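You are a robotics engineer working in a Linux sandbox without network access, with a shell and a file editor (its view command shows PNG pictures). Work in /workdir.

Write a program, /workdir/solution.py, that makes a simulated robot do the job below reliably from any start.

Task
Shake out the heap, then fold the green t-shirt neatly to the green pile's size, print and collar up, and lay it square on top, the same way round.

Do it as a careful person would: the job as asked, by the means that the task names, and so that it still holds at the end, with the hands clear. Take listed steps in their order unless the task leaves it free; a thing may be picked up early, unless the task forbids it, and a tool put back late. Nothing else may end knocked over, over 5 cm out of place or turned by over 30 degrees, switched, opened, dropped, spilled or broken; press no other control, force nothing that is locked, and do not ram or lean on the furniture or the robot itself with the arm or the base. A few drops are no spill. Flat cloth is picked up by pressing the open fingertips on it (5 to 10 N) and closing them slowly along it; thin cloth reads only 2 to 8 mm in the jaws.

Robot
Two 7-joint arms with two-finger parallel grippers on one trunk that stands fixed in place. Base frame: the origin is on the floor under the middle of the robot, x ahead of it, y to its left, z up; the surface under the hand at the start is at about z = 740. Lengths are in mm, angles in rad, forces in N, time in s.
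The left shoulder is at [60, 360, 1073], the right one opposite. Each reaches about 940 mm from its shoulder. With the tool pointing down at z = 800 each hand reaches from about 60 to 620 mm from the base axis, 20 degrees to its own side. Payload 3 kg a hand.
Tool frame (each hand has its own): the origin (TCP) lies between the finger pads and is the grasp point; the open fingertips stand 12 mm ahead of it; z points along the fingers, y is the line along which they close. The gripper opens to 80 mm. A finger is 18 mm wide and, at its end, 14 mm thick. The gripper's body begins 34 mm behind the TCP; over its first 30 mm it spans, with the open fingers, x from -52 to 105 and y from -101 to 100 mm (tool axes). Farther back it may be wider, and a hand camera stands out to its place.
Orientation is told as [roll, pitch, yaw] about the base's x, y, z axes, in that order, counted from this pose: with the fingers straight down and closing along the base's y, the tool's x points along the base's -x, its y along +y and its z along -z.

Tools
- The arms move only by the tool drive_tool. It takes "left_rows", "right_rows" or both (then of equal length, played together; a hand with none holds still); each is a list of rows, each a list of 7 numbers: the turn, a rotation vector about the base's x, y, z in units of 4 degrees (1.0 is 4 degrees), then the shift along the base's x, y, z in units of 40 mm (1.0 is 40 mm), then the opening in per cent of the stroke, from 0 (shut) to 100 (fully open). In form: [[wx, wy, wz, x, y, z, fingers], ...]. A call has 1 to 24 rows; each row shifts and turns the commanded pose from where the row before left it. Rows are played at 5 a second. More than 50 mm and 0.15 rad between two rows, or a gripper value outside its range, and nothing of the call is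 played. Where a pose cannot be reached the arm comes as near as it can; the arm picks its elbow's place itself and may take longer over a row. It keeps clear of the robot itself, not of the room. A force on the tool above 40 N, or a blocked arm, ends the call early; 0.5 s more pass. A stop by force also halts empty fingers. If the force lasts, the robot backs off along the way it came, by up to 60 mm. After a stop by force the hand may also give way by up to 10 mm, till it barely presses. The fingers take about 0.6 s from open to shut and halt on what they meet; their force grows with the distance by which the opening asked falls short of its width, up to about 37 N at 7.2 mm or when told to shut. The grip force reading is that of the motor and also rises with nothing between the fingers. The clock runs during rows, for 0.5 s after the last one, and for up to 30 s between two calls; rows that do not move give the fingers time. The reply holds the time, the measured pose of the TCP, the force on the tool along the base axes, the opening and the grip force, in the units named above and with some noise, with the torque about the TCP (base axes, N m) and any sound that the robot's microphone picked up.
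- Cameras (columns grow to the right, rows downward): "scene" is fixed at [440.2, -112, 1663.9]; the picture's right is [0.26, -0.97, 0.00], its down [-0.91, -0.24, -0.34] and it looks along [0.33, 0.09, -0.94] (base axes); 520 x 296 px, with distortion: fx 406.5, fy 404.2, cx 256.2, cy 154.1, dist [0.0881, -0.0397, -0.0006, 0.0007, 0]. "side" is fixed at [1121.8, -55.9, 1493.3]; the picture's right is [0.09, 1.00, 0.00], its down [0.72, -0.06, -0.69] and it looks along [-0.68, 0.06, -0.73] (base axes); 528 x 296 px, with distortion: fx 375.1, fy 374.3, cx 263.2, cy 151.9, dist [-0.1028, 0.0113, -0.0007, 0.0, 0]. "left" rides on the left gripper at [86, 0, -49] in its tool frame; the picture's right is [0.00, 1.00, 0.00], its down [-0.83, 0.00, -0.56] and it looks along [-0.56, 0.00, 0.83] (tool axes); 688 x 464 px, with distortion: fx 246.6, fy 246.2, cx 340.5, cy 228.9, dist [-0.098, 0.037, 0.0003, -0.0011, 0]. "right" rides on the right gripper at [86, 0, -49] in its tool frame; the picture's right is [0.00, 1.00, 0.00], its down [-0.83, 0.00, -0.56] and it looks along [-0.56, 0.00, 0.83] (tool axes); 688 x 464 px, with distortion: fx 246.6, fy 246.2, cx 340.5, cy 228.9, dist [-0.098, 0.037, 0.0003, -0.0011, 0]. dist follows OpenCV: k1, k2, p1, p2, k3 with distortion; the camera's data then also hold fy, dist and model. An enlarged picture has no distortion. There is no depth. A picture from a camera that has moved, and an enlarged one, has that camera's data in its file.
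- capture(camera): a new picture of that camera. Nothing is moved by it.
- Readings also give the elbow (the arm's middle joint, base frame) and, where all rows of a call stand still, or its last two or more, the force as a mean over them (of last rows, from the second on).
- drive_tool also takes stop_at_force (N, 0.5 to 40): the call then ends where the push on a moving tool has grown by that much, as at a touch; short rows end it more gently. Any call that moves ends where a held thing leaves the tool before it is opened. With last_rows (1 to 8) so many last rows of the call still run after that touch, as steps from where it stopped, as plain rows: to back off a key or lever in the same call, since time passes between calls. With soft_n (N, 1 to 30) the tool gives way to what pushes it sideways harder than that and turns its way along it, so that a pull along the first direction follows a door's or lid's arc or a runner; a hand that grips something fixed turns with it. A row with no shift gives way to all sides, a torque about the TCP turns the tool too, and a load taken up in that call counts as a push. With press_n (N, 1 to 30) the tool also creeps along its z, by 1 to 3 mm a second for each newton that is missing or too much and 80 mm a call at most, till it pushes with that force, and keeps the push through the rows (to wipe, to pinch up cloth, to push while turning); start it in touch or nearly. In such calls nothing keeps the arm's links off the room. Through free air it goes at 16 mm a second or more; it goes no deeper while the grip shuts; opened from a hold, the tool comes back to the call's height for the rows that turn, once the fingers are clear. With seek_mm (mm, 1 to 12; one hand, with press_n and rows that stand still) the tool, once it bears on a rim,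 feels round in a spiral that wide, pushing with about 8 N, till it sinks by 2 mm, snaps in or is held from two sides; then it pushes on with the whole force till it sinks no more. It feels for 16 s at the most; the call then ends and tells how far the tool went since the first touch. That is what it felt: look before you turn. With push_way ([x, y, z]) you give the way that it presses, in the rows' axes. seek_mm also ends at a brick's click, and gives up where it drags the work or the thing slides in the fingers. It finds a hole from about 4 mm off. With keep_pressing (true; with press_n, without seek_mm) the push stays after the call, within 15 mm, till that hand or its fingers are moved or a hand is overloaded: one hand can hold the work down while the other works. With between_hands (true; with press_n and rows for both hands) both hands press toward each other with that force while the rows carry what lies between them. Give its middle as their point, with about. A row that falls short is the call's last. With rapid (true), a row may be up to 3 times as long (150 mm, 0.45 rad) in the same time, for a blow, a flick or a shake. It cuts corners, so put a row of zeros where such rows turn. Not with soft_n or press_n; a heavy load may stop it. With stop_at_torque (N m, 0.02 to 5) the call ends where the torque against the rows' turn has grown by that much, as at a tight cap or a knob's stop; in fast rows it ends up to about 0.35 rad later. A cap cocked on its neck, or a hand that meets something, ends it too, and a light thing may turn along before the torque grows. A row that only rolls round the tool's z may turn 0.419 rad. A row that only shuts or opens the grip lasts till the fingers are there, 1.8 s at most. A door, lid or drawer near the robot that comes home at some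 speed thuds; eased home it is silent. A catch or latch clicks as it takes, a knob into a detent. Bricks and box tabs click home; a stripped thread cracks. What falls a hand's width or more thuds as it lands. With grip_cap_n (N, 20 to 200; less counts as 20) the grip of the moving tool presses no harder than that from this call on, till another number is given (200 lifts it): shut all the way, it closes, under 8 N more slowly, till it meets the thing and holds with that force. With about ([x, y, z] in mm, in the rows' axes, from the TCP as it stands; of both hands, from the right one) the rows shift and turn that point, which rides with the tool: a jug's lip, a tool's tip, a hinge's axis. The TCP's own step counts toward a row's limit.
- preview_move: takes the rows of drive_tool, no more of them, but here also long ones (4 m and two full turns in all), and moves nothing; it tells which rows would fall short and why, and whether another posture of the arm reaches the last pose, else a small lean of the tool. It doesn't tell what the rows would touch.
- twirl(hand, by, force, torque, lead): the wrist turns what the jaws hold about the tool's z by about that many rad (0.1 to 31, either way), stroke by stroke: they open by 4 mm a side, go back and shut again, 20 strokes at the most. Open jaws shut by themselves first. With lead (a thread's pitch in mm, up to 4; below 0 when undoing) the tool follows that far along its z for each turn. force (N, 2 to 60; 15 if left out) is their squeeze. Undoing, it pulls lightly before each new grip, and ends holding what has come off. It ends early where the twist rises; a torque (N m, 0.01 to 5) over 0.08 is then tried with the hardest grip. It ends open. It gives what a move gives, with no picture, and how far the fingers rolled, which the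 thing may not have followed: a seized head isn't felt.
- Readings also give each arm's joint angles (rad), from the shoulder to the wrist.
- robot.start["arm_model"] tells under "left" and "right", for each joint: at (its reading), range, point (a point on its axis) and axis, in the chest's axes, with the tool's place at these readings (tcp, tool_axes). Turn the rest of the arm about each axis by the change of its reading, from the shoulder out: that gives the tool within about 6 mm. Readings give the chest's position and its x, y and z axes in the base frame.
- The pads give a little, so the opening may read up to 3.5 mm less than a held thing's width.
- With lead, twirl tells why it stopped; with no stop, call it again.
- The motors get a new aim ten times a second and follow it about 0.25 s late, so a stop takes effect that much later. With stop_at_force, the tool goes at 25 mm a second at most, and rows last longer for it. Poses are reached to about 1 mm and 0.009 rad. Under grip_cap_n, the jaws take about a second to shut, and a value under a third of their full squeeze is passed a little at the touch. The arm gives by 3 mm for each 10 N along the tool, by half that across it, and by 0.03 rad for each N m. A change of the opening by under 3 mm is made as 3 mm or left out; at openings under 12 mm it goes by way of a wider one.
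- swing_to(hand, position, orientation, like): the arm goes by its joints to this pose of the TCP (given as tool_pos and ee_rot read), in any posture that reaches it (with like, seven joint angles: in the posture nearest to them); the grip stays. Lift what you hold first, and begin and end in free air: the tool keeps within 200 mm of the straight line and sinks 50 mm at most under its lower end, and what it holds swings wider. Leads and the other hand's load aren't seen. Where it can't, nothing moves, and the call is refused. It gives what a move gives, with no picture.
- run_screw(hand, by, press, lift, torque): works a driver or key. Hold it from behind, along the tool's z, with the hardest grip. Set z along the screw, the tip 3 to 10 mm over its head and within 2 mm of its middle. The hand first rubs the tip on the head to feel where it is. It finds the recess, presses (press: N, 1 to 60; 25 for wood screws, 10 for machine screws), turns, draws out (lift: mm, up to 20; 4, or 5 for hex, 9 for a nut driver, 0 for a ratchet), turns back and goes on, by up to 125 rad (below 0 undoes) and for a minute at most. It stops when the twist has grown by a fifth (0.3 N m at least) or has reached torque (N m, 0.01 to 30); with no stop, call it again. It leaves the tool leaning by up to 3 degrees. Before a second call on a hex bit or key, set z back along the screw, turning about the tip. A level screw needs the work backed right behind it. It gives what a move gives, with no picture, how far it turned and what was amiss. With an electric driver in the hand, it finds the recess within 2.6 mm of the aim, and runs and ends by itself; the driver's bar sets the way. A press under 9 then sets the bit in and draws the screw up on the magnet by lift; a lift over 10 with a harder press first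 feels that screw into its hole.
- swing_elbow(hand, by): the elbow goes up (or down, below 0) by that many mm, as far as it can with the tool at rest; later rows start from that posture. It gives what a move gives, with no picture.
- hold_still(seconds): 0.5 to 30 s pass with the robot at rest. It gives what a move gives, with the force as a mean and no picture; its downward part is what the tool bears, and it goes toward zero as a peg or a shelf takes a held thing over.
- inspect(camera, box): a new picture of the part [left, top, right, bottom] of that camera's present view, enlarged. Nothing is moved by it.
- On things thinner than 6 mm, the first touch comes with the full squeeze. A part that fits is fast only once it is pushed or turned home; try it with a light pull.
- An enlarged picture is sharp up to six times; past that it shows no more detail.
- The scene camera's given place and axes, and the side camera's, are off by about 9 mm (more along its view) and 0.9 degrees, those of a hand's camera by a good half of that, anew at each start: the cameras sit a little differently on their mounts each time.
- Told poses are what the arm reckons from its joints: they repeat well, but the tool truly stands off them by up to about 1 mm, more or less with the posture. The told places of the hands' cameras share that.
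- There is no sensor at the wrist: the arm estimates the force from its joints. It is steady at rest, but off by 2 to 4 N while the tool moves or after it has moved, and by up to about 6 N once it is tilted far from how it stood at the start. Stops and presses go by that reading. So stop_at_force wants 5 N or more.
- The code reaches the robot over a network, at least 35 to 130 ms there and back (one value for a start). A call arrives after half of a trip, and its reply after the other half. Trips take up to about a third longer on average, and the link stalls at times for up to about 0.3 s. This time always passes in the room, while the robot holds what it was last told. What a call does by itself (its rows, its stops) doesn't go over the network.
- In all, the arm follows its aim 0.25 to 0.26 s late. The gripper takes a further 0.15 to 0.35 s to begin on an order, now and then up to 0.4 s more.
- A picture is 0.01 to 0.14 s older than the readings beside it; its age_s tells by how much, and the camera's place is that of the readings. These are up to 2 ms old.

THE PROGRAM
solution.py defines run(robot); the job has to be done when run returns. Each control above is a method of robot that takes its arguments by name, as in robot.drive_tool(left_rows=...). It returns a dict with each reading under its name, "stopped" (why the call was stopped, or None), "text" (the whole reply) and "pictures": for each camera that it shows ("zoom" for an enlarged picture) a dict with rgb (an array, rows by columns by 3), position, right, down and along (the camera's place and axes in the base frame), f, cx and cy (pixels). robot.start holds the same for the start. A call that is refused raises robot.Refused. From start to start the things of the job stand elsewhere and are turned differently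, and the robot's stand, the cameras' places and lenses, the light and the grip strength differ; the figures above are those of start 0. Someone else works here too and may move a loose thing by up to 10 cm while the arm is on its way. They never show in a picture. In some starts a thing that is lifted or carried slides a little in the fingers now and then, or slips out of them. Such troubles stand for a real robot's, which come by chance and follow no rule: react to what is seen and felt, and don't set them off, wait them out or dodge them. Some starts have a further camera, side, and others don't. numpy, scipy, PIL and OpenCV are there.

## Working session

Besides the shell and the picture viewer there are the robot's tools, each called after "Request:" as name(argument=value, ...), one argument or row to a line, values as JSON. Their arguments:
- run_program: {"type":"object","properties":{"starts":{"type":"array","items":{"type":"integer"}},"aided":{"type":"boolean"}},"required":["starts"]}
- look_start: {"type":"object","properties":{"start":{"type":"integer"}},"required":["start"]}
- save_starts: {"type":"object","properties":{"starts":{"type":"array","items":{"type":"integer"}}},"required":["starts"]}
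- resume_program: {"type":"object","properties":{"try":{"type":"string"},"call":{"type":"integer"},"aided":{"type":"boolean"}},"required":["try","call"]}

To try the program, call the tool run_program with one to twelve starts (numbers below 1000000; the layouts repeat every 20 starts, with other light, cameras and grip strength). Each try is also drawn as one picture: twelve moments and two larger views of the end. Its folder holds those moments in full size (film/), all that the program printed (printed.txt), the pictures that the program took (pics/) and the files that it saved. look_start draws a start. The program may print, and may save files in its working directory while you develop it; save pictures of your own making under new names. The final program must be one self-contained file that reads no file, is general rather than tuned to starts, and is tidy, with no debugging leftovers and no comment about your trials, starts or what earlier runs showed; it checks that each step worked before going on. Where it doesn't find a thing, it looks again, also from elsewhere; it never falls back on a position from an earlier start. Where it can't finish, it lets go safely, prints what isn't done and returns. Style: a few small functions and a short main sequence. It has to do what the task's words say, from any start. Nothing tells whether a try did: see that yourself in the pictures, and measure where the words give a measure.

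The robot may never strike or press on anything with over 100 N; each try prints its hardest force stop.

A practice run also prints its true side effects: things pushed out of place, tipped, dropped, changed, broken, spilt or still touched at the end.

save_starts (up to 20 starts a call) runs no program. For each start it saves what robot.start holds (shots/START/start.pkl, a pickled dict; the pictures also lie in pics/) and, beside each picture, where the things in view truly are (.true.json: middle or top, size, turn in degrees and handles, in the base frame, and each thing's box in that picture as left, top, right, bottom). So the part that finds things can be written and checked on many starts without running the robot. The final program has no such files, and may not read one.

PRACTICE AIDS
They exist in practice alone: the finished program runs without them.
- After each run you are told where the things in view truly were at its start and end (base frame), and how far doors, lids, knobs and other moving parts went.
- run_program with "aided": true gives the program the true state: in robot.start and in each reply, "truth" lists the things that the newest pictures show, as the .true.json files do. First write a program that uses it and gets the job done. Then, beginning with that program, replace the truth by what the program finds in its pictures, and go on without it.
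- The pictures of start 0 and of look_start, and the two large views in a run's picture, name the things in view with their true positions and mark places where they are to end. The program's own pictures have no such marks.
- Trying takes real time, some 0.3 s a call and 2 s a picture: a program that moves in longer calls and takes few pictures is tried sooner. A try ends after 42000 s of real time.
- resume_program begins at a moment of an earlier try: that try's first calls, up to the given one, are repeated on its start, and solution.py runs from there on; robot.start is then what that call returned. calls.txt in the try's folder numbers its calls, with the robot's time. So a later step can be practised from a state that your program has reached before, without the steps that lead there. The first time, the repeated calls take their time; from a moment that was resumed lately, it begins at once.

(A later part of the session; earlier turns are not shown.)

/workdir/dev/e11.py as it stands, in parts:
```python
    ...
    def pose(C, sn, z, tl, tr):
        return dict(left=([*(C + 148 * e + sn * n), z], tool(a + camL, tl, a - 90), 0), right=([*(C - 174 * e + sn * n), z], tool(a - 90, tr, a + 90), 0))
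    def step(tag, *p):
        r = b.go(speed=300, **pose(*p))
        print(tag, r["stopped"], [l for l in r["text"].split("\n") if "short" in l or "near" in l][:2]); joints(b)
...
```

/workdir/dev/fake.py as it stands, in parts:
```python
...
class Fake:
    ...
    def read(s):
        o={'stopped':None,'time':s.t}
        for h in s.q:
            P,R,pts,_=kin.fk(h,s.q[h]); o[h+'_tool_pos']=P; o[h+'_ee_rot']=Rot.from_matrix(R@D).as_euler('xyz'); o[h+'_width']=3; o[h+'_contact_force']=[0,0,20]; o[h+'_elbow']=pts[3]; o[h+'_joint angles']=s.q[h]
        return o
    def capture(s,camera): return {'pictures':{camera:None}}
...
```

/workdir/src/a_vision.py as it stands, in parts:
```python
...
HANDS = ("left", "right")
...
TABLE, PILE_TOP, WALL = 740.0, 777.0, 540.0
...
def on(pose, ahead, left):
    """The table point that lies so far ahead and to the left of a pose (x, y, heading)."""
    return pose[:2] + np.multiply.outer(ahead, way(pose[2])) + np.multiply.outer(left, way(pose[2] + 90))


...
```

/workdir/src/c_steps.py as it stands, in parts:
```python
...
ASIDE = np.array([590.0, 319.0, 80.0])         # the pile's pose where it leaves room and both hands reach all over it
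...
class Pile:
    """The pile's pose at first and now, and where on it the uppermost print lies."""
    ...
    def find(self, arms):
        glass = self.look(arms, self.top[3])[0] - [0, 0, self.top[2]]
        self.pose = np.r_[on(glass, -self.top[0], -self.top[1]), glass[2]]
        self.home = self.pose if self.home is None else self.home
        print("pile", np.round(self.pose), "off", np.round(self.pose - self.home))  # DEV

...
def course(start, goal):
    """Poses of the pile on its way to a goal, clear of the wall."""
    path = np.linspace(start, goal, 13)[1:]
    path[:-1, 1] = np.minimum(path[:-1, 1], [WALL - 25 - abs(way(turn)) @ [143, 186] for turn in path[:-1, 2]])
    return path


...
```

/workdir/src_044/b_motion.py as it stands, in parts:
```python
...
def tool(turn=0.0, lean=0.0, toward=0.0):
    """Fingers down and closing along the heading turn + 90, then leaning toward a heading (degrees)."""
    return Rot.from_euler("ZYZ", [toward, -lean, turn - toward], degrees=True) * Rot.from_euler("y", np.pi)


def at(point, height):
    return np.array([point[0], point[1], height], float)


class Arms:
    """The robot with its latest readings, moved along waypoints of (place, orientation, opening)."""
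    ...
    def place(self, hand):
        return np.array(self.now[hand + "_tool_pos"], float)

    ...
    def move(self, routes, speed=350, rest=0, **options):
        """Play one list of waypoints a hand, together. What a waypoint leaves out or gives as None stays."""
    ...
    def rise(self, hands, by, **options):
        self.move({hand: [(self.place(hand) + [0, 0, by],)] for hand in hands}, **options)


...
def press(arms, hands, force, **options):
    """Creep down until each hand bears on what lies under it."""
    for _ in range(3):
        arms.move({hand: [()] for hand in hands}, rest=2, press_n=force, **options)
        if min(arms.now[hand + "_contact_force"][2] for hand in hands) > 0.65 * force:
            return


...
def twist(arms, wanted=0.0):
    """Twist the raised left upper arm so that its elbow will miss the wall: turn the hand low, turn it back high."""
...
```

Request:
run_program(
  starts=[30,9],
  aided=true,
)

```text
start 30: the program ran to its end; ended at 54 s after 66 calls; force stops 0; side effects: none; picture: runs/047_start30/film.png
truly, at the start (base frame, mm): green t-shirt middle [698.0, -233.0, 784.0], its own corners (two of the hem, then the upper outer ends) [[792.0, -225.0, 743.0], [688.0, -251.0, 742.0], [779.0, -108.0, 752.0], [767.0, -292.0, 741.0]], the middle of its top edge [589.0, -201.0, 744.0], 12% lying open; folded green t-shirt middle [742.0, 262.0, 769.0], turned -80.0 degrees; folded green t-shirt middle [747.0, 264.0, 749.0], turned -83.0 degrees
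truly, at the end (base frame, mm): green t-shirt middle [698.0, -233.0, 784.0], its own corners (two of the hem, then the upper outer ends) [[792.0, -225.0, 743.0], [688.0, -251.0, 742.0], [779.0, -108.0, 752.0], [767.0, -292.0, 741.0]], the middle of its top edge [589.0, -201.0, 744.0], 12% lying open; folded green t-shirt middle [738.0, 267.0, 769.0], turned -79.0 degrees; folded green t-shirt middle [743.0, 268.0, 749.0], turned -82.0 degrees
pile [745. 264.  10.] off [0. 0. 0.]
pressed 20 top [742 262 767] -80.0 rel [  5   2 -18] -3.0 F [-8  2 20] [-7 -7 21]
 out top [721 264 767] -68.0 rel [  4 -12 -18] -3.0 F [ 7  5 18] [ 0  7 19]
 back top [741 258 767] -79.0 rel [  4   1 -18] -3.0 F [-11  -3  20] [-1 -5 19]
 shift top [720 261 767] -81.0 rel [  5   2 -18] -3.0 F [ 5 -5 17] [10  0 20]
 back top [738 262 767] -82.0 rel [  5   1 -18] -3.0 F [-15  -5  22] [-5  6 20]
pressed 15 top [738 262 767] -82.0 rel [  5   1 -18] -3.0 F [-11  -5  16] [-5  7 15]
 out top [720 263 767] -68.0 rel [  4 -12 -18] -3.0 F [ 2 -4 15] [ 4 16 15]
 back top [742 259 767] -79.0 rel [  4   0 -18] -3.0 F [-14  -9  16] [ 2 -2 16]
 shift top [720 263 767] -81.0 rel [  4   1 -18] -3.0 F [ 2 -7 14] [11  5 14]
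 back top [739 263 767] -82.0 rel [  5   1 -18] -2.0 F [-13  -4  17] [-5  4 16]
pressed 10 top [739 263 767] -82.0 rel [  5   1 -18] -2.0 F [-9 -4  9] [-3  5 11]
 out top [719 263 767] -67.0 rel [  4 -12 -18] -3.0 F [ 1 -1 10] [ 2 12 10]
 back top [741 261 767] -79.0 rel [  5   0 -18] -2.0 F [-6 -1 10] [ 1 -4  9]
 shift top [717 264 767] -81.0 rel [  5   2 -18] -3.0 F [6 2 8] [ 1 -2 11]
 back top [740 264 767] -82.0 rel [  5   1 -18] -2.0 F [-2  5 10] [-12  -4  12]
pressed 6 top [740 264 767] -82.0 rel [  5   1 -18] -2.0 F [-1  3  6] [-10  -3   7]
 out top [720 263 767] -67.0 rel [  3 -13 -18] -3.0 F [2 1 4] [-2  1  5]
 back top [745 262 767] -81.0 rel [  5   2 -18] -2.0 F [-5  0  7] [ 0 -2  8]
 shift top [719 263 767] -82.0 rel [  5   1 -18] -2.0 F [ 2 -3  5] [3 1 5]
 back top [743 265 767] -81.0 rel [  4   1 -18] -3.0 F [-6 -2  6] [-3  2  7]
pressed 3 top [743 265 768] -81.0 rel [  4   1 -19] -3.0 F [-1 -1  2] [-2  2  4]
 out top [719 262 768] -68.0 rel [  4 -12 -19] -3.0 F [2 0 2] [-2  3  4]
 back top [743 265 768] -80.0 rel [  5   1 -19] -3.0 F [-3  0  5] [0 1 2]
 shift top [719 261 768] -82.0 rel [  5   1 -19] -2.0 F [0 0 0] [3 0 3]
 back top [738 267 768] -79.0 rel [  5   1 -19] -3.0 F [-4  1  3] [-5  0  6]

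start 9: the program ran to its end; ended at 55 s after 65 calls; force stops 0; side effects: none; picture: runs/047_start9/film.png
truly, at the start (base frame, mm): green t-shirt middle [682.0, -188.0, 784.0], its own corners (two of the hem, then the upper outer ends) [[588.0, -195.0, 743.0], [692.0, -169.0, 742.0], [601.0, -313.0, 752.0], [613.0, -128.0, 741.0]], the middle of its top edge [791.0, -219.0, 744.0], 12% lying open; folded green t-shirt middle [735.0, 323.0, 769.0], turned -97.0 degrees; folded green t-shirt middle [738.0, 312.0, 749.0], turned -100.0 degrees
truly, at the end (base frame, mm): green t-shirt middle [682.0, -188.0, 784.0], its own corners (two of the hem, then the upper outer ends) [[588.0, -195.0, 743.0], [692.0, -169.0, 742.0], [601.0, -313.0, 752.0], [613.0, -128.0, 741.0]], the middle of its top edge [791.0, -219.0, 744.0], 12% lying open; folded green t-shirt middle [734.0, 326.0, 769.0], turned -98.0 degrees; folded green t-shirt middle [737.0, 316.0, 749.0], turned -101.0 degrees
pile [739. 324.  -6.] off [0. 0. 0.]
pressed 20 top [735 323 767] -97.0 rel [  4 -11 -18] -3.0 F [-7  0 20] [-6 -6 20]
 out top [712 324 767] -86.0 rel [  5  -4 -18] -3.0 F [12  2 19] [-2  7 18]
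 back top [731 323 767] -95.0 rel [  4 -14 -18] -3.0 F [-7  2 20] [ -9 -14  22]
 shift top [713 324 767] -98.0 rel [  3 -11 -18] -2.0 F [13  0 17] [ 7 -4 22]
 back top [728 325 767] -99.0 rel [  3 -10 -18] -2.0 F [-12   2  21] [-7  1 18]
pressed 15 top [728 325 767] -99.0 rel [  3 -10 -18] -2.0 F [-9  1 15] [-7  1 13]
 out top [711 323 767] -84.0 rel [  5  -2 -18] -3.0 F [ 5  2 17] [ 2 10 12]
 back top [733 324 767] -96.0 rel [  4 -14 -18] -2.0 F [-8  0 14] [-3 -6 14]
 shift top [711 324 767] -98.0 rel [  3 -11 -18] -3.0 F [ 7  0 12] [10  0 12]
 back top [730 324 767] -99.0 rel [  3  -9 -18] -3.0 F [-10   0  16] [-5  3 18]
pressed 10 top [730 324 767] -99.0 rel [  3  -9 -18] -3.0 F [-8 -1 10] [-3  6 10]
 out top [710 323 767] -84.0 rel [  5  -2 -18] -2.0 F [ 1 -1 10] [4 8 8]
 back top [734 324 767] -96.0 rel [  4 -13 -18] -3.0 F [-11  -1  11] [ 0 -4 10]
 shift top [709 324 767] -98.0 rel [  3 -11 -18] -3.0 F [ 3 -2  9] [ 6  0 10]
 back top [732 325 767] -99.0 rel [  4 -10 -18] -2.0 F [-7  0 10] [-3  1 12]
pressed 6 top [732 325 767] -99.0 rel [  4 -10 -18] -2.0 F [-5  0  6] [-1  4  7]
 out top [709 323 767] -84.0 rel [  5  -2 -18] -3.0 F [ 3 -1  6] [2 3 5]
 back top [735 325 767] -97.0 rel [  3 -12 -18] -3.0 F [-3  1  6] [-4 -4  6]
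 shift top [709 325 767] -98.0 rel [  3 -11 -18] -3.0 F [5 1 2] [ 2 -4  6]
 back top [734 325 767] -99.0 rel [  3 -11 -18] -2.0 F [-3  0  8] [-6 -2  9]
pressed 3 top [734 325 768] -98.0 rel [  3 -11 -19] -3.0 F [1 0 3] [-4  0  4]
 out top [711 323 768] -85.0 rel [  5  -3 -19] -3.0 F [ 2 -1  2] [1 2 1]
 back top [736 327 768] -97.0 rel [  4 -12 -19] -3.0 F [-3  1  3] [ 0 -1  5]
 shift top [708 325 768] -99.0 rel [  3 -10 -19] -2.0 F [2 0 0] [4 1 1]
 back top [734 326 768] -98.0 rel [  3 -10 -19] -3.0 F [-6  1  3] [-3  0  5]
```

```bash
cd /workdir; cat runs/047_start30/printed.txt runs/047_start9/printed.txt | cut -c1-150
```

```text
pile [745. 264.  10.] off [0. 0. 0.]
pressed 20 top [742 262 767] -80.0 rel [  5   2 -18] -3.0 F [-8  2 20] [-7 -7 21]
 out top [721 264 767] -68.0 rel [  4 -12 -18] -3.0 F [ 7  5 18] [ 0  7 19]
 back top [741 258 767] -79.0 rel [  4   1 -18] -3.0 F [-11  -3  20] [-1 -5 19]
 shift top [720 261 767] -81.0 rel [  5   2 -18] -3.0 F [ 5 -5 17] [10  0 20]
 back top [738 262 767] -82.0 rel [  5   1 -18] -3.0 F [-15  -5  22] [-5  6 20]
pressed 15 top [738 262 767] -82.0 rel [  5   1 -18] -3.0 F [-11  -5  16] [-5  7 15]
 out top [720 263 767] -68.0 rel [  4 -12 -18] -3.0 F [ 2 -4 15] [ 4 16 15]
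 back top [742 259 767] -79.0 rel [  4   0 -18] -3.0 F [-14  -9  16] [ 2 -2 16]
 shift top [720 263 767] -81.0 rel [  4   1 -18] -3.0 F [ 2 -7 14] [11  5 14]
 back top [739 263 767] -82.0 rel [  5   1 -18] -2.0 F [-13  -4  17] [-5  4 16]
pressed 10 top [739 263 767] -82.0 rel [  5   1 -18] -2.0 F [-9 -4  9] [-3  5 11]
 out top [719 263 767] -67.0 rel [  4 -12 -18] -3.0 F [ 1 -1 10] [ 2 12 10]
 back top [741 261 767] -79.0 rel [  5   0 -18] -2.0 F [-6 -1 10] [ 1 -4  9]
 shift top [717 264 767] -81.0 rel [  5   2 -18] -3.0 F [6 2 8] [ 1 -2 11]
 back top [740 264 767] -82.0 rel [  5   1 -18] -2.0 F [-2  5 10] [-12  -4  12]
pressed 6 top [740 264 767] -82.0 rel [  5   1 -18] -2.0 F [-1  3  6] [-10  -3   7]
 out top [720 263 767] -67.0 rel [  3 -13 -18] -3.0 F [2 1 4] [-2  1  5]
 back top [745 262 767] -81.0 rel [  5   2 -18] -2.0 F [-5  0  7] [ 0 -2  8]
 shift top [719 263 767] -82.0 rel [  5   1 -18] -2.0 F [ 2 -3  5] [3 1 5]
 back top [743 265 767] -81.0 rel [  4   1 -18] -3.0 F [-6 -2  6] [-3  2  7]
pressed 3 top [743 265 768] -81.0 rel [  4   1 -19] -3.0 F [-1 -1  2] [-2  2  4]
 out top [719 262 768] -68.0 rel [  4 -12 -19] -3.0 F [2 0 2] [-2  3  4]
 back top [743 265 768] -80.0 rel [  5   1 -19] -3.0 F [-3  0  5] [0 1 2]
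 shift top [719 261 768] -82.0 rel [  5   1 -19] -2.0 F [0 0 0] [3 0 3]
 back top [738 267 768] -79.0 rel [  5   1 -19] -3.0 F [-4  1  3] [-5  0  6]
pile [739. 324.  -6.] off [0. 0. 0.]
pressed 20 top [735 323 767] -97.0 rel [  4 -11 -18] -3.0 F [-7  0 20] [-6 -6 20]
 out top [712 324 767] -86.0 rel [  5  -4 -18] -3.0 F [12  2 19] [-2  7 18]
 back top [731 323 767] -95.0 rel [  4 -14 -18] -3.0 F [-7  2 20] [ -9 -14  22]
 shift top [713 324 767] -98.0 rel [  3 -11 -18] -2.0 F [13  0 17] [ 7 -4 22]
 back top [728 325 767] -99.0 rel [  3 -10 -18] -2.0 F [-12   2  21] [-7  1 18]
pressed 15 top [728 325 767] -99.0 rel [  3 -10 -18] -2.0 F [-9  1 15] [-7  1 13]
 out top [711 323 767] -84.0 rel [  5  -2 -18] -3.0 F [ 5  2 17] [ 2 10 12]
 back top [733 324 767] -96.0 rel [  4 -14 -18] -2.0 F [-8  0 14] [-3 -6 14]
 shift top [711 324 767] -98.0 rel [  3 -11 -18] -3.0 F [ 7  0 12] [10  0 12]
 back top [730 324 767] -99.0 rel [  3  -9 -18] -3.0 F [-10   0  16] [-5  3 18]
pressed 10 top [730 324 767] -99.0 rel [  3  -9 -18] -3.0 F [-8 -1 10] [-3  6 10]
 out top [710 323 767] -84.0 rel [  5  -2 -18] -2.0 F [ 1 -1 10] [4 8 8]
 back top [734 324 767] -96.0 rel [  4 -13 -18] -3.0 F [-11  -1  11] [ 0 -4 10]
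 shift top [709 324 767] -98.0 rel [  3 -11 -18] -3.0 F [ 3 -2  9] [ 6  0 10]
 back top [732 325 767] -99.0 rel [  4 -10 -18] -2.0 F [-7  0 10] [-3  1 12]
pressed 6 top [732 325 767] -99.0 rel [  4 -10 -18] -2.0 F [-5  0  6] [-1  4  7]
 out top [709 323 767] -84.0 rel [  5  -2 -18] -3.0 F [ 3 -1  6] [2 3 5]
 back top [735 325 767] -97.0 rel [  3 -12 -18] -3.0 F [-3  1  6] [-4 -4  6]
 shift top [709 325 767] -98.0 rel [  3 -11 -18] -3.0 F [5 1 2] [ 2 -4  6]
 back top [734 325 767] -99.0 rel [  3 -11 -18] -2.0 F [-3  0  8] [-6 -2  9]
pressed 3 top [734 325 768] -98.0 rel [  3 -11 -19] -3.0 F [1 0 3] [-4  0  4]
 out top [711 323 768] -85.0 rel [  5  -3 -19] -3.0 F [ 2 -1  2] [1 2 1]
 back top [736 327 768] -97.0 rel [  4 -12 -19] -3.0 F [-3  1  3] [ 0 -1  5]
 shift top [708 325 768] -99.0 rel [  3 -10 -19] -2.0 F [2 0 0] [4 1 1]
 back top [734 326 768] -98.0 rel [  3 -10 -19] -3.0 F [-6  1  3] [-3  0  5]
```

```bash
cd /workdir; cat runs/046_start9/calls.txt | head -16; cat > dev/e15.py <<'E'
GOES = 1
def bodies(arms, tag):
    arms.now.update(arms.robot.capture(camera="scene"))
    b = sorted([t for t in arms.now.get("truth", []) if t["name"].startswith("folded")], key=lambda t: -t["centre"][2])
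    if len(b) == 2:
        print(tag, "top", np.int32(b[0]["centre"]), b[0]["yaw"], "low", np.int32(b[1]["centre"]), b[1]["yaw"], b[1]["foot_top_z"], "F", np.int32(np.round(arms.now["left_contact_force"])), np.int32(np.round(arms.now["right_contact_force"])), flush=True)
def hands(poses, height):
    return {hand: [(at(on(pose, *spot), height), tool(pose[2] + turn, lean, 43), 0) for pose in poses]
            for hand, spot, turn, lean in (("left", (20, 45), -30, 10), ("right", (-145, -95), 0, 20))}
def run(robot):
    arms = Arms(robot)
    a = np.array([739., 324, -6])
    bodies(arms, "start")
    for k in range(1, 9):
        height = np.mean([arms.place(hand)[2] for hand in HANDS])
        arms.move(hands([a + k / 6 * np.array([-26, 0, 14])], height), speed=100, press_n=10, push_way=[0, 0, -1])
        bodies(arms, str(k))
E
bash dev/mk.sh src/a_vision.py src/b_motion.py src/c_steps.py dev/hooks.py dev/e15.py
```

```text
1 1.3 s drive_tool
2 1.4 s capture
3 4.0 s drive_tool
4 4.1 s capture
5 6.5 s drive_tool
6 6.7 s capture
7 10.1 s drive_tool
8 11.4 s drive_tool
9 12.6 s drive_tool
10 13.8 s drive_tool
11 15.0 s drive_tool
12 16.2 s drive_tool
13 16.3 s capture
14 17.9 s drive_tool
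15 17.9 s capture
16 19.6 s drive_tool
```

Request:
resume_program(
  try="046_start9",
  call=12,
  aided=true,
)

```text
start 9: the program ran to its end; ended at 23 s after 17 calls; force stops 0; side effects: staff pile is still touched; picture: runs/048_start9/film.png
truly, at the start (base frame, mm): green t-shirt middle [682.0, -188.0, 784.0], its own corners (two of the hem, then the upper outer ends) [[588.0, -195.0, 743.0], [692.0, -169.0, 742.0], [601.0, -313.0, 752.0], [613.0, -128.0, 741.0]], the middle of its top edge [791.0, -219.0, 744.0], 12% lying open; folded green t-shirt middle [735.0, 323.0, 769.0], turned -97.0 degrees; folded green t-shirt middle [738.0, 312.0, 749.0], turned -100.0 degrees
truly, at the end (base frame, mm): green t-shirt middle [682.0, -188.0, 784.0], its own corners (two of the hem, then the upper outer ends) [[588.0, -195.0, 743.0], [692.0, -169.0, 742.0], [601.0, -313.0, 752.0], [613.0, -128.0, 741.0]], the middle of its top edge [791.0, -219.0, 744.0], 12% lying open; folded green t-shirt middle [705.0, 323.0, 767.0], turned -80.0 degrees; folded green t-shirt middle [713.0, 322.0, 749.0], turned -85.0 degrees
start top [735 323 767] -97.0 low [738 312 749] -100.0 [736.0, 762.0] F [-3  0 10] [-4 -2  9]
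1 top [734 323 767] -97.0 low [737 310 749] -99.0 [736.0, 762.0] F [ 4 -1  5] [-2  6  7]
2 top [730 324 767] -93.0 low [737 309 749] -98.0 [736.0, 762.0] F [1 0 7] [ 2  6 10]
3 top [725 323 767] -91.0 low [733 309 749] -96.0 [736.0, 762.0] F [4 2 7] [ 3  4 10]
4 top [721 323 767] -89.0 low [729 310 749] -95.0 [736.0, 762.0] F [3 3 8] [ 2  5 13]
5 top [716 322 767] -87.0 low [725 312 749] -92.0 [736.0, 762.0] F [ 1 -1  8] [ 3  8 11]
6 top [713 323 767] -84.0 low [721 316 749] -90.0 [736.0, 762.0] F [2 1 8] [ 3  8 13]
7 top [709 321 767] -82.0 low [717 317 749] -88.0 [736.0, 762.0] F [5 0 8] [-1  6 12]
8 top [705 323 767] -80.0 low [713 322 749] -85.0 [736.0, 762.0] F [ 3  0 10] [ 0  7 10]
```

```bash
cd /workdir; python - <<'E'
s=open('dev/e15.py').read()
s=s[:s.index('def run')]+'''def step(arms, k, force=10, **o):
    a = np.array([739., 324, -6])
    height = np.mean([arms.place(hand)[2] for hand in HANDS])
    arms.move(hands([a + k * np.array([-26, 0, 14])], height), speed=100, press_n=force, push_way=[0, 0, -1], **o)
    bodies(arms, "%s t=%.1f" % (k, arms.now["time"]))
'''
open('dev/e15.py','w').write(s)
open('dev/e16.py','w').write('''def run(robot):
    arms = Arms(robot)
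    arms.move({hand: [()] for hand in HANDS}, rest=15, press_n=10, push_way=[0, 0, -1])
    bodies(arms, "start")
    for k in (1, 2): step(arms, k)
''')
E
bash dev/mk.sh src/a_vision.py src/b_motion.py src/c_steps.py dev/hooks.py dev/e15.py dev/e16.py
```

```text
(no output)
```

Request:
resume_program(
  try="046_start9",
  call=12,
  aided=true,
)

```text
start 9: the program ran to its end; ended at 24 s after 6 calls; force stops 0; side effects: staff pile is still touched; picture: runs/049_start9/film.png
truly, at the start (base frame, mm): green t-shirt middle [682.0, -188.0, 784.0], its own corners (two of the hem, then the upper outer ends) [[588.0, -195.0, 743.0], [692.0, -169.0, 742.0], [601.0, -313.0, 752.0], [613.0, -128.0, 741.0]], the middle of its top edge [791.0, -219.0, 744.0], 12% lying open; folded green t-shirt middle [735.0, 323.0, 769.0], turned -97.0 degrees; folded green t-shirt middle [738.0, 312.0, 749.0], turned -100.0 degrees
truly, at the end (base frame, mm): green t-shirt middle [682.0, -188.0, 784.0], its own corners (two of the hem, then the upper outer ends) [[588.0, -195.0, 743.0], [692.0, -169.0, 742.0], [601.0, -313.0, 752.0], [613.0, -128.0, 741.0]], the middle of its top edge [791.0, -219.0, 744.0], 12% lying open; folded green t-shirt middle [689.0, 321.0, 767.0], turned -70.0 degrees; folded green t-shirt middle [693.0, 311.0, 749.0], turned -73.0 degrees
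start top [735 323 767] -97.0 low [738 312 749] -100.0 [736.0, 762.0] F [-3  1 10] [-4 -2  9]
1 t=21.8 top [716 321 767] -86.0 low [721 317 749] -88.0 [736.0, 762.0] F [ 5 -3  9] [-2  6  9]
2 t=23.5 top [689 321 767] -70.0 low [693 311 749] -73.0 [736.0, 762.0] F [ 6 -5  8] [-2  5 11]
```

```bash
cd /workdir; cat > dev/e16.py <<'E'
def run(robot):
    arms = Arms(robot)
    a = np.array([739., 324, -6])
    def go(d, speed=100, force=10):
        height = np.mean([arms.place(hand)[2] for hand in HANDS])
        arms.move(hands([a + d], height), speed=speed, press_n=force, push_way=[0, 0, -1])
        bodies(arms, "%s t=%.1f" % (d, arms.now["time"]))
    def wait(n, force=10):
        arms.move({hand: [()] for hand in HANDS}, rest=n, press_n=force, push_way=[0, 0, -1])
    v = int(open("/workdir/dev/variant").read())
    print("variant", v)
    bodies(arms, "start")
    if v == 1: go([-26, 0, 14]); go([-52, -10, 28])
    if v == 2: wait(0); go([-26, 0, 14])
    if v == 3: go([-26, 0, 14], force=18)
    if v == 4: go([-40, 0, 0])
    if v == 5: go([-26, 0, 14], speed=25)
E
bash dev/mk.sh src/a_vision.py src/b_motion.py src/c_steps.py dev/hooks.py dev/e15.py dev/e16.py; echo 1 > dev/variant
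```

```text
(no output)
```

Request:
resume_program(
  try="046_start9",
  call=12,
  aided=true,
)

```text
start 9: the program ran to its end; ended at 20 s after 5 calls; force stops 0; side effects: staff pile is still touched; picture: runs/050_start9/film.png
truly, at the start (base frame, mm): green t-shirt middle [682.0, -188.0, 784.0], its own corners (two of the hem, then the upper outer ends) [[588.0, -195.0, 743.0], [692.0, -169.0, 742.0], [601.0, -313.0, 752.0], [613.0, -128.0, 741.0]], the middle of its top edge [791.0, -219.0, 744.0], 12% lying open; folded green t-shirt middle [735.0, 323.0, 769.0], turned -97.0 degrees; folded green t-shirt middle [738.0, 312.0, 749.0], turned -100.0 degrees
truly, at the end (base frame, mm): green t-shirt middle [682.0, -188.0, 784.0], its own corners (two of the hem, then the upper outer ends) [[588.0, -195.0, 743.0], [692.0, -169.0, 742.0], [601.0, -313.0, 752.0], [613.0, -128.0, 741.0]], the middle of its top edge [791.0, -219.0, 744.0], 12% lying open; folded green t-shirt middle [687.0, 312.0, 767.0], turned -69.0 degrees; folded green t-shirt middle [691.0, 301.0, 749.0], turned -72.0 degrees
variant 1
start top [735 323 767] -97.0 low [738 312 749] -100.0 [736.0, 762.0] F [-3  0 10] [-4 -2  9]
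[-26, 0, 14] t=17.9 top [715 323 767] -85.0 low [720 321 749] -87.0 [736.0, 762.0] F [5 1 8] [ 1  4 10]
[-52, -10, 28] t=19.5 top [687 312 767] -69.0 low [691 301 749] -72.0 [736.0, 762.0] F [ 4 -1  8] [1 8 7]
```

```bash
cd /workdir; echo 2 > dev/variant
```

```text
(no output)
```

Request:
resume_program(
  try="046_start9",
  call=12,
  aided=true,
)

```text
start 9: the program ran to its end; ended at 19 s after 4 calls; force stops 0; side effects: staff pile is still touched; picture: runs/051_start9/film.png
truly, at the start (base frame, mm): green t-shirt middle [682.0, -188.0, 784.0], its own corners (two of the hem, then the upper outer ends) [[588.0, -195.0, 743.0], [692.0, -169.0, 742.0], [601.0, -313.0, 752.0], [613.0, -128.0, 741.0]], the middle of its top edge [791.0, -219.0, 744.0], 12% lying open; folded green t-shirt middle [735.0, 323.0, 769.0], turned -97.0 degrees; folded green t-shirt middle [738.0, 312.0, 749.0], turned -100.0 degrees
truly, at the end (base frame, mm): green t-shirt middle [682.0, -188.0, 784.0], its own corners (two of the hem, then the upper outer ends) [[588.0, -195.0, 743.0], [692.0, -169.0, 742.0], [601.0, -313.0, 752.0], [613.0, -128.0, 741.0]], the middle of its top edge [791.0, -219.0, 744.0], 12% lying open; folded green t-shirt middle [715.0, 322.0, 767.0], turned -85.0 degrees; folded green t-shirt middle [720.0, 319.0, 749.0], turned -88.0 degrees
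variant 2
start top [735 323 767] -97.0 low [738 312 749] -100.0 [736.0, 762.0] F [-3  0 10] [-4 -2  9]
[-26, 0, 14] t=18.6 top [715 322 767] -85.0 low [720 319 749] -88.0 [736.0, 762.0] F [ 7 -1  8] [-1  8  9]
```

```bash
cd /workdir; echo 3 > dev/variant
```

```text
(no output)
```

Request:
resume_program(
  try="046_start9",
  call=12,
  aided=true,
)

```text
start 9: the program ran to its end; ended at 18 s after 3 calls; force stops 0; side effects: staff pile is still touched; picture: runs/052_start9/film.png
truly, at the start (base frame, mm): green t-shirt middle [682.0, -188.0, 784.0], its own corners (two of the hem, then the upper outer ends) [[588.0, -195.0, 743.0], [692.0, -169.0, 742.0], [601.0, -313.0, 752.0], [613.0, -128.0, 741.0]], the middle of its top edge [791.0, -219.0, 744.0], 12% lying open; folded green t-shirt middle [735.0, 323.0, 769.0], turned -97.0 degrees; folded green t-shirt middle [738.0, 312.0, 749.0], turned -100.0 degrees
truly, at the end (base frame, mm): green t-shirt middle [682.0, -188.0, 784.0], its own corners (two of the hem, then the upper outer ends) [[588.0, -195.0, 743.0], [692.0, -169.0, 742.0], [601.0, -313.0, 752.0], [613.0, -128.0, 741.0]], the middle of its top edge [791.0, -219.0, 744.0], 12% lying open; folded green t-shirt middle [716.0, 323.0, 767.0], turned -85.0 degrees; folded green t-shirt middle [732.0, 309.0, 749.0], turned -97.0 degrees
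variant 3
start top [735 323 767] -97.0 low [738 312 749] -100.0 [736.0, 762.0] F [-3  0 10] [-4 -2  9]
[-26, 0, 14] t=17.9 top [716 323 767] -85.0 low [732 309 749] -97.0 [736.0, 762.0] F [ 9  1 15] [-2  3 18]
```

```bash
cd /workdir; echo 4 > dev/variant
```

```text
(no output)
```

Request:
resume_program(
  try="046_start9",
  call=12,
  aided=true,
)

```text
start 9: the program ran to its end; ended at 17 s after 3 calls; force stops 0; side effects: staff pile is still touched; picture: runs/053_start9/film.png
truly, at the start (base frame, mm): green t-shirt middle [682.0, -188.0, 784.0], its own corners (two of the hem, then the upper outer ends) [[588.0, -195.0, 743.0], [692.0, -169.0, 742.0], [601.0, -313.0, 752.0], [613.0, -128.0, 741.0]], the middle of its top edge [791.0, -219.0, 744.0], 12% lying open; folded green t-shirt middle [735.0, 323.0, 769.0], turned -97.0 degrees; folded green t-shirt middle [738.0, 312.0, 749.0], turned -100.0 degrees
truly, at the end (base frame, mm): green t-shirt middle [682.0, -188.0, 784.0], its own corners (two of the hem, then the upper outer ends) [[588.0, -195.0, 743.0], [692.0, -169.0, 742.0], [601.0, -313.0, 752.0], [613.0, -128.0, 741.0]], the middle of its top edge [791.0, -219.0, 744.0], 12% lying open; folded green t-shirt middle [704.0, 323.0, 767.0], turned -97.0 degrees; folded green t-shirt middle [708.0, 312.0, 749.0], turned -100.0 degrees; pourer block middle [610.0, 310.0, 428.0], turned 0.0 degrees; black prep board middle [845.0, 320.0, 411.0], turned 0.0 degrees
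variant 4
start top [735 323 767] -97.0 low [738 312 749] -100.0 [736.0, 762.0] F [-3  0 10] [-4 -2  9]
[-40, 0, 0] t=17.3 top [704 323 767] -97.0 low [708 312 749] -100.0 [736.0, 762.0] F [5 0 6] [7 0 9]
```

```bash
cd /workdir; echo 5 > dev/variant
```

```text
(no output)
```

Request:
resume_program(
  try="046_start9",
  call=12,
  aided=true,
)

```text
start 9: the program ran to its end; ended at 20 s after 3 calls; force stops 0; side effects: staff pile is still touched; picture: runs/054_start9/film.png
truly, at the start (base frame, mm): green t-shirt middle [682.0, -188.0, 784.0], its own corners (two of the hem, then the upper outer ends) [[588.0, -195.0, 743.0], [692.0, -169.0, 742.0], [601.0, -313.0, 752.0], [613.0, -128.0, 741.0]], the middle of its top edge [791.0, -219.0, 744.0], 12% lying open; folded green t-shirt middle [735.0, 323.0, 769.0], turned -97.0 degrees; folded green t-shirt middle [738.0, 312.0, 749.0], turned -100.0 degrees
truly, at the end (base frame, mm): green t-shirt middle [682.0, -188.0, 784.0], its own corners (two of the hem, then the upper outer ends) [[588.0, -195.0, 743.0], [692.0, -169.0, 742.0], [601.0, -313.0, 752.0], [613.0, -128.0, 741.0]], the middle of its top edge [791.0, -219.0, 744.0], 12% lying open; folded green t-shirt middle [716.0, 320.0, 767.0], turned -87.0 degrees; folded green t-shirt middle [721.0, 315.0, 749.0], turned -90.0 degrees
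variant 5
start top [735 323 767] -97.0 low [738 312 749] -100.0 [736.0, 762.0] F [-3  0 10] [-4 -2  9]
[-26, 0, 14] t=20.3 top [716 320 767] -87.0 low [721 315 749] -90.0 [736.0, 762.0] F [ 8 -4 11] [-3  9 10]
```

```bash
cd /workdir; cat > dev/e16.py <<'E'
def run(robot):
    arms = Arms(robot)
    a = np.array([739., 324, -6])
    def go(pose, speed=100, force=10):
        height = np.mean([arms.place(hand)[2] for hand in HANDS])
        arms.move(hands([pose], height), speed=speed, press_n=force, push_way=[0, 0, -1])
        bodies(arms, "%s t=%.1f" % (np.round(pose), arms.now["time"]))
    def about(pose, spot, turn):
        p = on(pose, *spot); q = np.r_[p, pose[2] + turn]
        return np.r_[on(q, -spot[0], -spot[1]), q[2]]
    bodies(arms, "start")
    b = a + [-30, -30, 0]
    go(b)
    for spot in ((-62, -25), (0, -106), (-62, -25), (0, 0)):
        for turn in (12, 24, 12, 0):
            go(about(b, spot, turn))
E
bash dev/mk.sh src/a_vision.py src/b_motion.py src/c_steps.py dev/hooks.py dev/e15.py dev/e16.py
```

```text
(no output)
```

Request:
resume_program(
  try="046_start9",
  call=12,
  aided=true,
)

```text
start 9: the program ran to its end; ended at 41 s after 35 calls; force stops 0; side effects: staff pile is still touched; picture: runs/055_start9/film.png
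truly, at the start (base frame, mm): green t-shirt middle [682.0, -188.0, 784.0], its own corners (two of the hem, then the upper outer ends) [[588.0, -195.0, 743.0], [692.0, -169.0, 742.0], [601.0, -313.0, 752.0], [613.0, -128.0, 741.0]], the middle of its top edge [791.0, -219.0, 744.0], 12% lying open; folded green t-shirt middle [735.0, 323.0, 769.0], turned -97.0 degrees; folded green t-shirt middle [738.0, 312.0, 749.0], turned -100.0 degrees
truly, at the end (base frame, mm): green t-shirt middle [682.0, -188.0, 784.0], its own corners (two of the hem, then the upper outer ends) [[588.0, -195.0, 743.0], [692.0, -169.0, 742.0], [601.0, -313.0, 752.0], [613.0, -128.0, 741.0]], the middle of its top edge [791.0, -219.0, 744.0], 12% lying open; folded green t-shirt middle [707.0, 297.0, 767.0], turned -96.0 degrees; folded green t-shirt middle [711.0, 284.0, 749.0], turned -99.0 degrees; black prep board middle [845.0, 320.0, 411.0], turned 0.0 degrees
start top [735 323 767] -97.0 low [738 312 749] -100.0 [736.0, 762.0] F [-3  0 10] [-4 -2  9]
[709. 294.  -6.] t=17.5 top [710 297 767] -97.0 low [713 285 749] -100.0 [736.0, 762.0] F [4 3 7] [ 4  4 10]
[704. 307.   6.] t=18.9 top [701 306 767] -86.0 low [706 302 749] -88.0 [736.0, 762.0] F [ 2  0 10] [-2  4  9]
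[696. 319.  18.] t=20.4 top [695 317 767] -73.0 low [699 311 749] -76.0 [736.0, 762.0] F [ 0 -6  8] [-5  4  9]
[704. 307.   6.] t=21.8 top [702 310 767] -82.0 low [707 311 749] -84.0 [736.0, 762.0] F [-3  0  9] [ 5 -2 11]
[709. 294.  -6.] t=23.3 top [707 296 767] -97.0 low [710 284 749] -99.0 [736.0, 762.0] F [-5  0 11] [5 0 9]
[687. 294.   6.] t=24.9 top [686 295 767] -86.0 low [691 291 749] -89.0 [736.0, 762.0] F [ 5 -2  9] [3 8 9]
[665. 289.  18.] t=26.3 top [663 291 767] -73.0 low [668 284 749] -75.0 [736.0, 762.0] F [ 4 -1  9] [3 7 9]
[687. 294.   6.] t=27.8 top [683 294 767] -83.0 low [688 294 749] -85.0 [736.0, 762.0] F [-4  0 12] [-5 -7 11]
[709. 294.  -6.] t=29.3 top [707 297 767] -96.0 low [711 284 749] -99.0 [736.0, 762.0] F [-5  3 11] [-2 -5 11]
[704. 307.   6.] t=30.8 top [703 308 767] -86.0 low [708 303 749] -89.0 [736.0, 762.0] F [ 2 -1  8] [-4  2 11]
[696. 319.  18.] t=32.2 top [694 319 767] -72.0 low [699 312 749] -75.0 [736.0, 762.0] F [ 2 -2  8] [-5  1  8]
[704. 307.   6.] t=33.7 top [703 309 767] -83.0 low [708 309 749] -85.0 [736.0, 762.0] F [ 1  2 10] [ 4 -5 10]
[709. 294.  -6.] t=35.1 top [707 296 767] -97.0 low [710 284 749] -99.0 [736.0, 762.0] F [-1  2  8] [ 2 -4  9]
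[709. 294.   6.] t=36.5 top [706 296 767] -87.0 low [711 292 749] -89.0 [736.0, 762.0] F [ 3  1 10] [-6  3 12]
[709. 294.  18.] t=38.0 top [707 294 767] -72.0 low [712 287 749] -75.0 [736.0, 762.0] F [ 3  0 10] [-4  3  9]
[709. 294.   6.] t=39.5 top [708 295 767] -82.0 low [713 297 749] -84.0 [736.0, 762.0] F [-1  0  9] [ 2 -6 10]
[709. 294.  -6.] t=40.9 top [707 297 767] -96.0 low [711 284 749] -99.0 [736.0, 762.0] F [-1  2  9] [ 2 -6 10]
```

```bash
cd /workdir; cat > dev/e16.py <<'E'
def run(robot):
    arms = Arms(robot)
    v = int(open("/workdir/dev/variant").read()); open("/workdir/dev/variant", "w").write(str(v + 1))
    a = np.array([739., 324, -6])
    path = course(a, ASIDE - [7, 2, -1])
    force = (10, 10, 14, 18)[v % 4]
    for part, speed in ((path[:1], 10 + 0.3 * v), (path[1:4], 60)):
        height = np.mean([arms.place(hand)[2] for hand in HANDS])
        arms.move(hands(part, height), speed=speed, press_n=force, push_way=[0, 0, -1])
        bodies(arms, "%d %s t=%.1f" % (force, np.round(part[-1]), arms.now["time"]))
E
bash dev/mk.sh src/a_vision.py src/b_motion.py src/c_steps.py dev/hooks.py dev/e15.py dev/e16.py; echo 0 > dev/variant
```

```text
(no output)
```

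Request:
resume_program(
  try="046_start9",
  call=12,
  aided=true,
)

```text
start 9: the program ran to its end; ended at 24 s after 4 calls; force stops 0; side effects: staff pile is still touched; picture: runs/056_start9/film.png
truly, at the start (base frame, mm): green t-shirt middle [682.0, -188.0, 784.0], its own corners (two of the hem, then the upper outer ends) [[588.0, -195.0, 743.0], [692.0, -169.0, 742.0], [601.0, -313.0, 752.0], [613.0, -128.0, 741.0]], the middle of its top edge [791.0, -219.0, 744.0], 12% lying open; folded green t-shirt middle [735.0, 323.0, 769.0], turned -97.0 degrees; folded green t-shirt middle [738.0, 312.0, 749.0], turned -100.0 degrees
truly, at the end (base frame, mm): green t-shirt middle [682.0, -188.0, 784.0], its own corners (two of the hem, then the upper outer ends) [[588.0, -195.0, 743.0], [692.0, -169.0, 742.0], [601.0, -313.0, 752.0], [613.0, -128.0, 741.0]], the middle of its top edge [791.0, -219.0, 744.0], 12% lying open; folded green t-shirt middle [686.0, 311.0, 767.0], turned -67.0 degrees; folded green t-shirt middle [690.0, 298.0, 749.0], turned -70.0 degrees
10 [726. 323.   1.] t=21.4 top [727 320 767] -93.0 low [732 307 749] -96.0 [736.0, 762.0] F [ 8 -3 10] [-5  6  9]
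10 [687. 311.  23.] t=24.2 top [686 311 767] -67.0 low [690 298 749] -70.0 [736.0, 762.0] F [ 4 -1 10] [2 9 8]
```

Request:
resume_program(
  try="046_start9",
  call=12,
  aided=true,
)

```text
start 9: the program ran to its end; ended at 24 s after 4 calls; force stops 0; side effects: staff pile is still touched; picture: runs/057_start9/film.png
truly, at the start (base frame, mm): green t-shirt middle [682.0, -188.0, 784.0], its own corners (two of the hem, then the upper outer ends) [[588.0, -195.0, 743.0], [692.0, -169.0, 742.0], [601.0, -313.0, 752.0], [613.0, -128.0, 741.0]], the middle of its top edge [791.0, -219.0, 744.0], 12% lying open; folded green t-shirt middle [735.0, 323.0, 769.0], turned -97.0 degrees; folded green t-shirt middle [738.0, 312.0, 749.0], turned -100.0 degrees
truly, at the end (base frame, mm): green t-shirt middle [682.0, -188.0, 784.0], its own corners (two of the hem, then the upper outer ends) [[588.0, -195.0, 743.0], [692.0, -169.0, 742.0], [601.0, -313.0, 752.0], [613.0, -128.0, 741.0]], the middle of its top edge [791.0, -219.0, 744.0], 12% lying open; folded green t-shirt middle [689.0, 311.0, 767.0], turned -68.0 degrees; folded green t-shirt middle [704.0, 303.0, 749.0], turned -79.0 degrees
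10 [726. 323.   1.] t=21.2 top [727 320 767] -93.0 low [732 308 749] -96.0 [736.0, 762.0] F [ 8 -2 10] [-5  4 10]
10 [687. 311.  23.] t=24.2 top [689 311 767] -68.0 low [704 303 749] -79.0 [736.0, 762.0] F [ 4  0 10] [0 6 9]
```

Request:
resume_program(
  try="046_start9",
  call=12,
  aided=true,
)

```text
start 9: the program ran to its end; ended at 24 s after 4 calls; force stops 0; side effects: staff pile is still touched; picture: runs/058_start9/film.png
truly, at the start (base frame, mm): green t-shirt middle [682.0, -188.0, 784.0], its own corners (two of the hem, then the upper outer ends) [[588.0, -195.0, 743.0], [692.0, -169.0, 742.0], [601.0, -313.0, 752.0], [613.0, -128.0, 741.0]], the middle of its top edge [791.0, -219.0, 744.0], 12% lying open; folded green t-shirt middle [735.0, 323.0, 769.0], turned -97.0 degrees; folded green t-shirt middle [738.0, 312.0, 749.0], turned -100.0 degrees
truly, at the end (base frame, mm): green t-shirt middle [682.0, -188.0, 784.0], its own corners (two of the hem, then the upper outer ends) [[588.0, -195.0, 743.0], [692.0, -169.0, 742.0], [601.0, -313.0, 752.0], [613.0, -128.0, 741.0]], the middle of its top edge [791.0, -219.0, 744.0], 12% lying open; folded green t-shirt middle [685.0, 311.0, 767.0], turned -67.0 degrees; folded green t-shirt middle [689.0, 298.0, 749.0], turned -69.0 degrees
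14 [726. 323.   1.] t=21.2 top [728 320 767] -94.0 low [733 307 749] -96.0 [736.0, 762.0] F [ 9 -2 15] [-5  7 14]
14 [687. 311.  23.] t=24.1 top [685 311 767] -67.0 low [689 298 749] -69.0 [736.0, 762.0] F [ 4  1 12] [ 1 10 14]
```

Request:
resume_program(
  try="046_start9",
  call=12,
  aided=true,
)

```text
start 9: the program ran to its end; ended at 24 s after 4 calls; force stops 0; side effects: staff pile is still touched; picture: runs/059_start9/film.png
truly, at the start (base frame, mm): green t-shirt middle [682.0, -188.0, 784.0], its own corners (two of the hem, then the upper outer ends) [[588.0, -195.0, 743.0], [692.0, -169.0, 742.0], [601.0, -313.0, 752.0], [613.0, -128.0, 741.0]], the middle of its top edge [791.0, -219.0, 744.0], 12% lying open; folded green t-shirt middle [735.0, 323.0, 769.0], turned -97.0 degrees; folded green t-shirt middle [738.0, 312.0, 749.0], turned -100.0 degrees
truly, at the end (base frame, mm): green t-shirt middle [682.0, -188.0, 784.0], its own corners (two of the hem, then the upper outer ends) [[588.0, -195.0, 743.0], [692.0, -169.0, 742.0], [601.0, -313.0, 752.0], [613.0, -128.0, 741.0]], the middle of its top edge [791.0, -219.0, 744.0], 12% lying open; folded green t-shirt middle [686.0, 312.0, 767.0], turned -67.0 degrees; folded green t-shirt middle [690.0, 299.0, 749.0], turned -70.0 degrees
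18 [726. 323.   1.] t=21.1 top [727 320 767] -93.0 low [732 307 749] -96.0 [736.0, 762.0] F [14 -3 16] [-6  8 19]
18 [687. 311.  23.] t=24.0 top [686 312 767] -67.0 low [690 299 749] -70.0 [736.0, 762.0] F [ 7  1 17] [ 1 15 16]
```

Request:
resume_program(
  try="046_start9",
  call=12,
  aided=true,
)

```text
start 9: the program ran to its end; ended at 24 s after 4 calls; force stops 0; side effects: staff pile is still touched; picture: runs/060_start9/film.png
truly, at the start (base frame, mm): green t-shirt middle [682.0, -188.0, 784.0], its own corners (two of the hem, then the upper outer ends) [[588.0, -195.0, 743.0], [692.0, -169.0, 742.0], [601.0, -313.0, 752.0], [613.0, -128.0, 741.0]], the middle of its top edge [791.0, -219.0, 744.0], 12% lying open; folded green t-shirt middle [735.0, 323.0, 769.0], turned -97.0 degrees; folded green t-shirt middle [738.0, 312.0, 749.0], turned -100.0 degrees
truly, at the end (base frame, mm): green t-shirt middle [682.0, -188.0, 784.0], its own corners (two of the hem, then the upper outer ends) [[588.0, -195.0, 743.0], [692.0, -169.0, 742.0], [601.0, -313.0, 752.0], [613.0, -128.0, 741.0]], the middle of its top edge [791.0, -219.0, 744.0], 12% lying open; folded green t-shirt middle [687.0, 310.0, 767.0], turned -68.0 degrees; folded green t-shirt middle [691.0, 299.0, 749.0], turned -71.0 degrees
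10 [726. 323.   1.] t=20.8 top [727 320 767] -93.0 low [732 307 749] -96.0 [736.0, 762.0] F [ 8 -2 11] [-4  8  9]
10 [687. 311.  23.] t=23.7 top [687 310 767] -68.0 low [691 299 749] -71.0 [736.0, 762.0] F [3 0 9] [ 2  5 12]
```

Request:
resume_program(
  try="046_start9",
  call=12,
  aided=true,
)

```text
start 9: the program ran to its end; ended at 24 s after 4 calls; force stops 0; side effects: staff pile is still touched; picture: runs/061_start9/film.png
truly, at the start (base frame, mm): green t-shirt middle [682.0, -188.0, 784.0], its own corners (two of the hem, then the upper outer ends) [[588.0, -195.0, 743.0], [692.0, -169.0, 742.0], [601.0, -313.0, 752.0], [613.0, -128.0, 741.0]], the middle of its top edge [791.0, -219.0, 744.0], 12% lying open; folded green t-shirt middle [735.0, 323.0, 769.0], turned -97.0 degrees; folded green t-shirt middle [738.0, 312.0, 749.0], turned -100.0 degrees
truly, at the end (base frame, mm): green t-shirt middle [682.0, -188.0, 784.0], its own corners (two of the hem, then the upper outer ends) [[588.0, -195.0, 743.0], [692.0, -169.0, 742.0], [601.0, -313.0, 752.0], [613.0, -128.0, 741.0]], the middle of its top edge [791.0, -219.0, 744.0], 12% lying open; folded green t-shirt middle [687.0, 309.0, 767.0], turned -68.0 degrees; folded green t-shirt middle [696.0, 299.0, 749.0], turned -75.0 degrees
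10 [726. 323.   1.] t=20.8 top [727 320 767] -93.0 low [732 307 749] -96.0 [736.0, 762.0] F [ 8 -2 11] [-4  8  9]
10 [687. 311.  23.] t=23.6 top [687 309 767] -68.0 low [696 299 749] -75.0 [736.0, 762.0] F [ 4 -1  9] [0 7 9]
```

```bash
cd /workdir; cat > dev/e17.py <<'E'
GOES = 1
def rel(arms):
    arms.now.update(arms.robot.capture(camera="scene"))
    b = sorted([t for t in arms.now.get("truth", []) if t["name"].startswith("folded")], key=lambda t: -t["centre"][2])
    return "%d" % (b[1]["yaw"] - b[0]["yaw"]) if len(b) == 2 else "?"
def trial(arms, pile, spots, force, speed, n):
    def hands(poses, height):
        return {hand: [(at(on(pose, *spot), height), tool(pose[2] + turn, lean, 43), 0) for pose in poses]
                for hand, spot, turn, lean in (("left", spots[0], -30, 10), ("right", spots[1], 0, 20))}
    arms.move(hands([pile.pose], PILE_TOP + 110))
    arms.move(hands([pile.pose], PILE_TOP + 25), speed=150)
    press(arms, HANDS, 6, push_way=[0, 0, -1])
    press(arms, HANDS, force, push_way=[0, 0, -1])
    out = [rel(arms)]
    path = course(pile.pose, ASIDE - [7, 2, -1])
    back = np.r_[path[-2::-1], [pile.pose]]
    for _ in range(n):
        for way_ in (path, back):
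            for part in np.array_split(way_, 2):
                height = np.mean([arms.place(hand)[2] for hand in HANDS])
                arms.move(hands(part, height), speed=speed, press_n=force, push_way=[0, 0, -1])
                out.append(rel(arms))
            out.append("|")
    print(spots, force, speed, " ".join(out), flush=True)
    arms.rise(HANDS, 90)
def run(robot):
    arms, pile = Arms(robot), Pile()
    for _ in range(3):
        pile.find(arms)
        twist(arms)
        trial(arms, pile, ((20, 45), (-145, -95)), 10, 100, 2)
E
bash dev/mk.sh src/a_vision.py src/b_motion.py src/c_steps.py dev/hooks.py dev/e17.py
```

```text
(no output)
```

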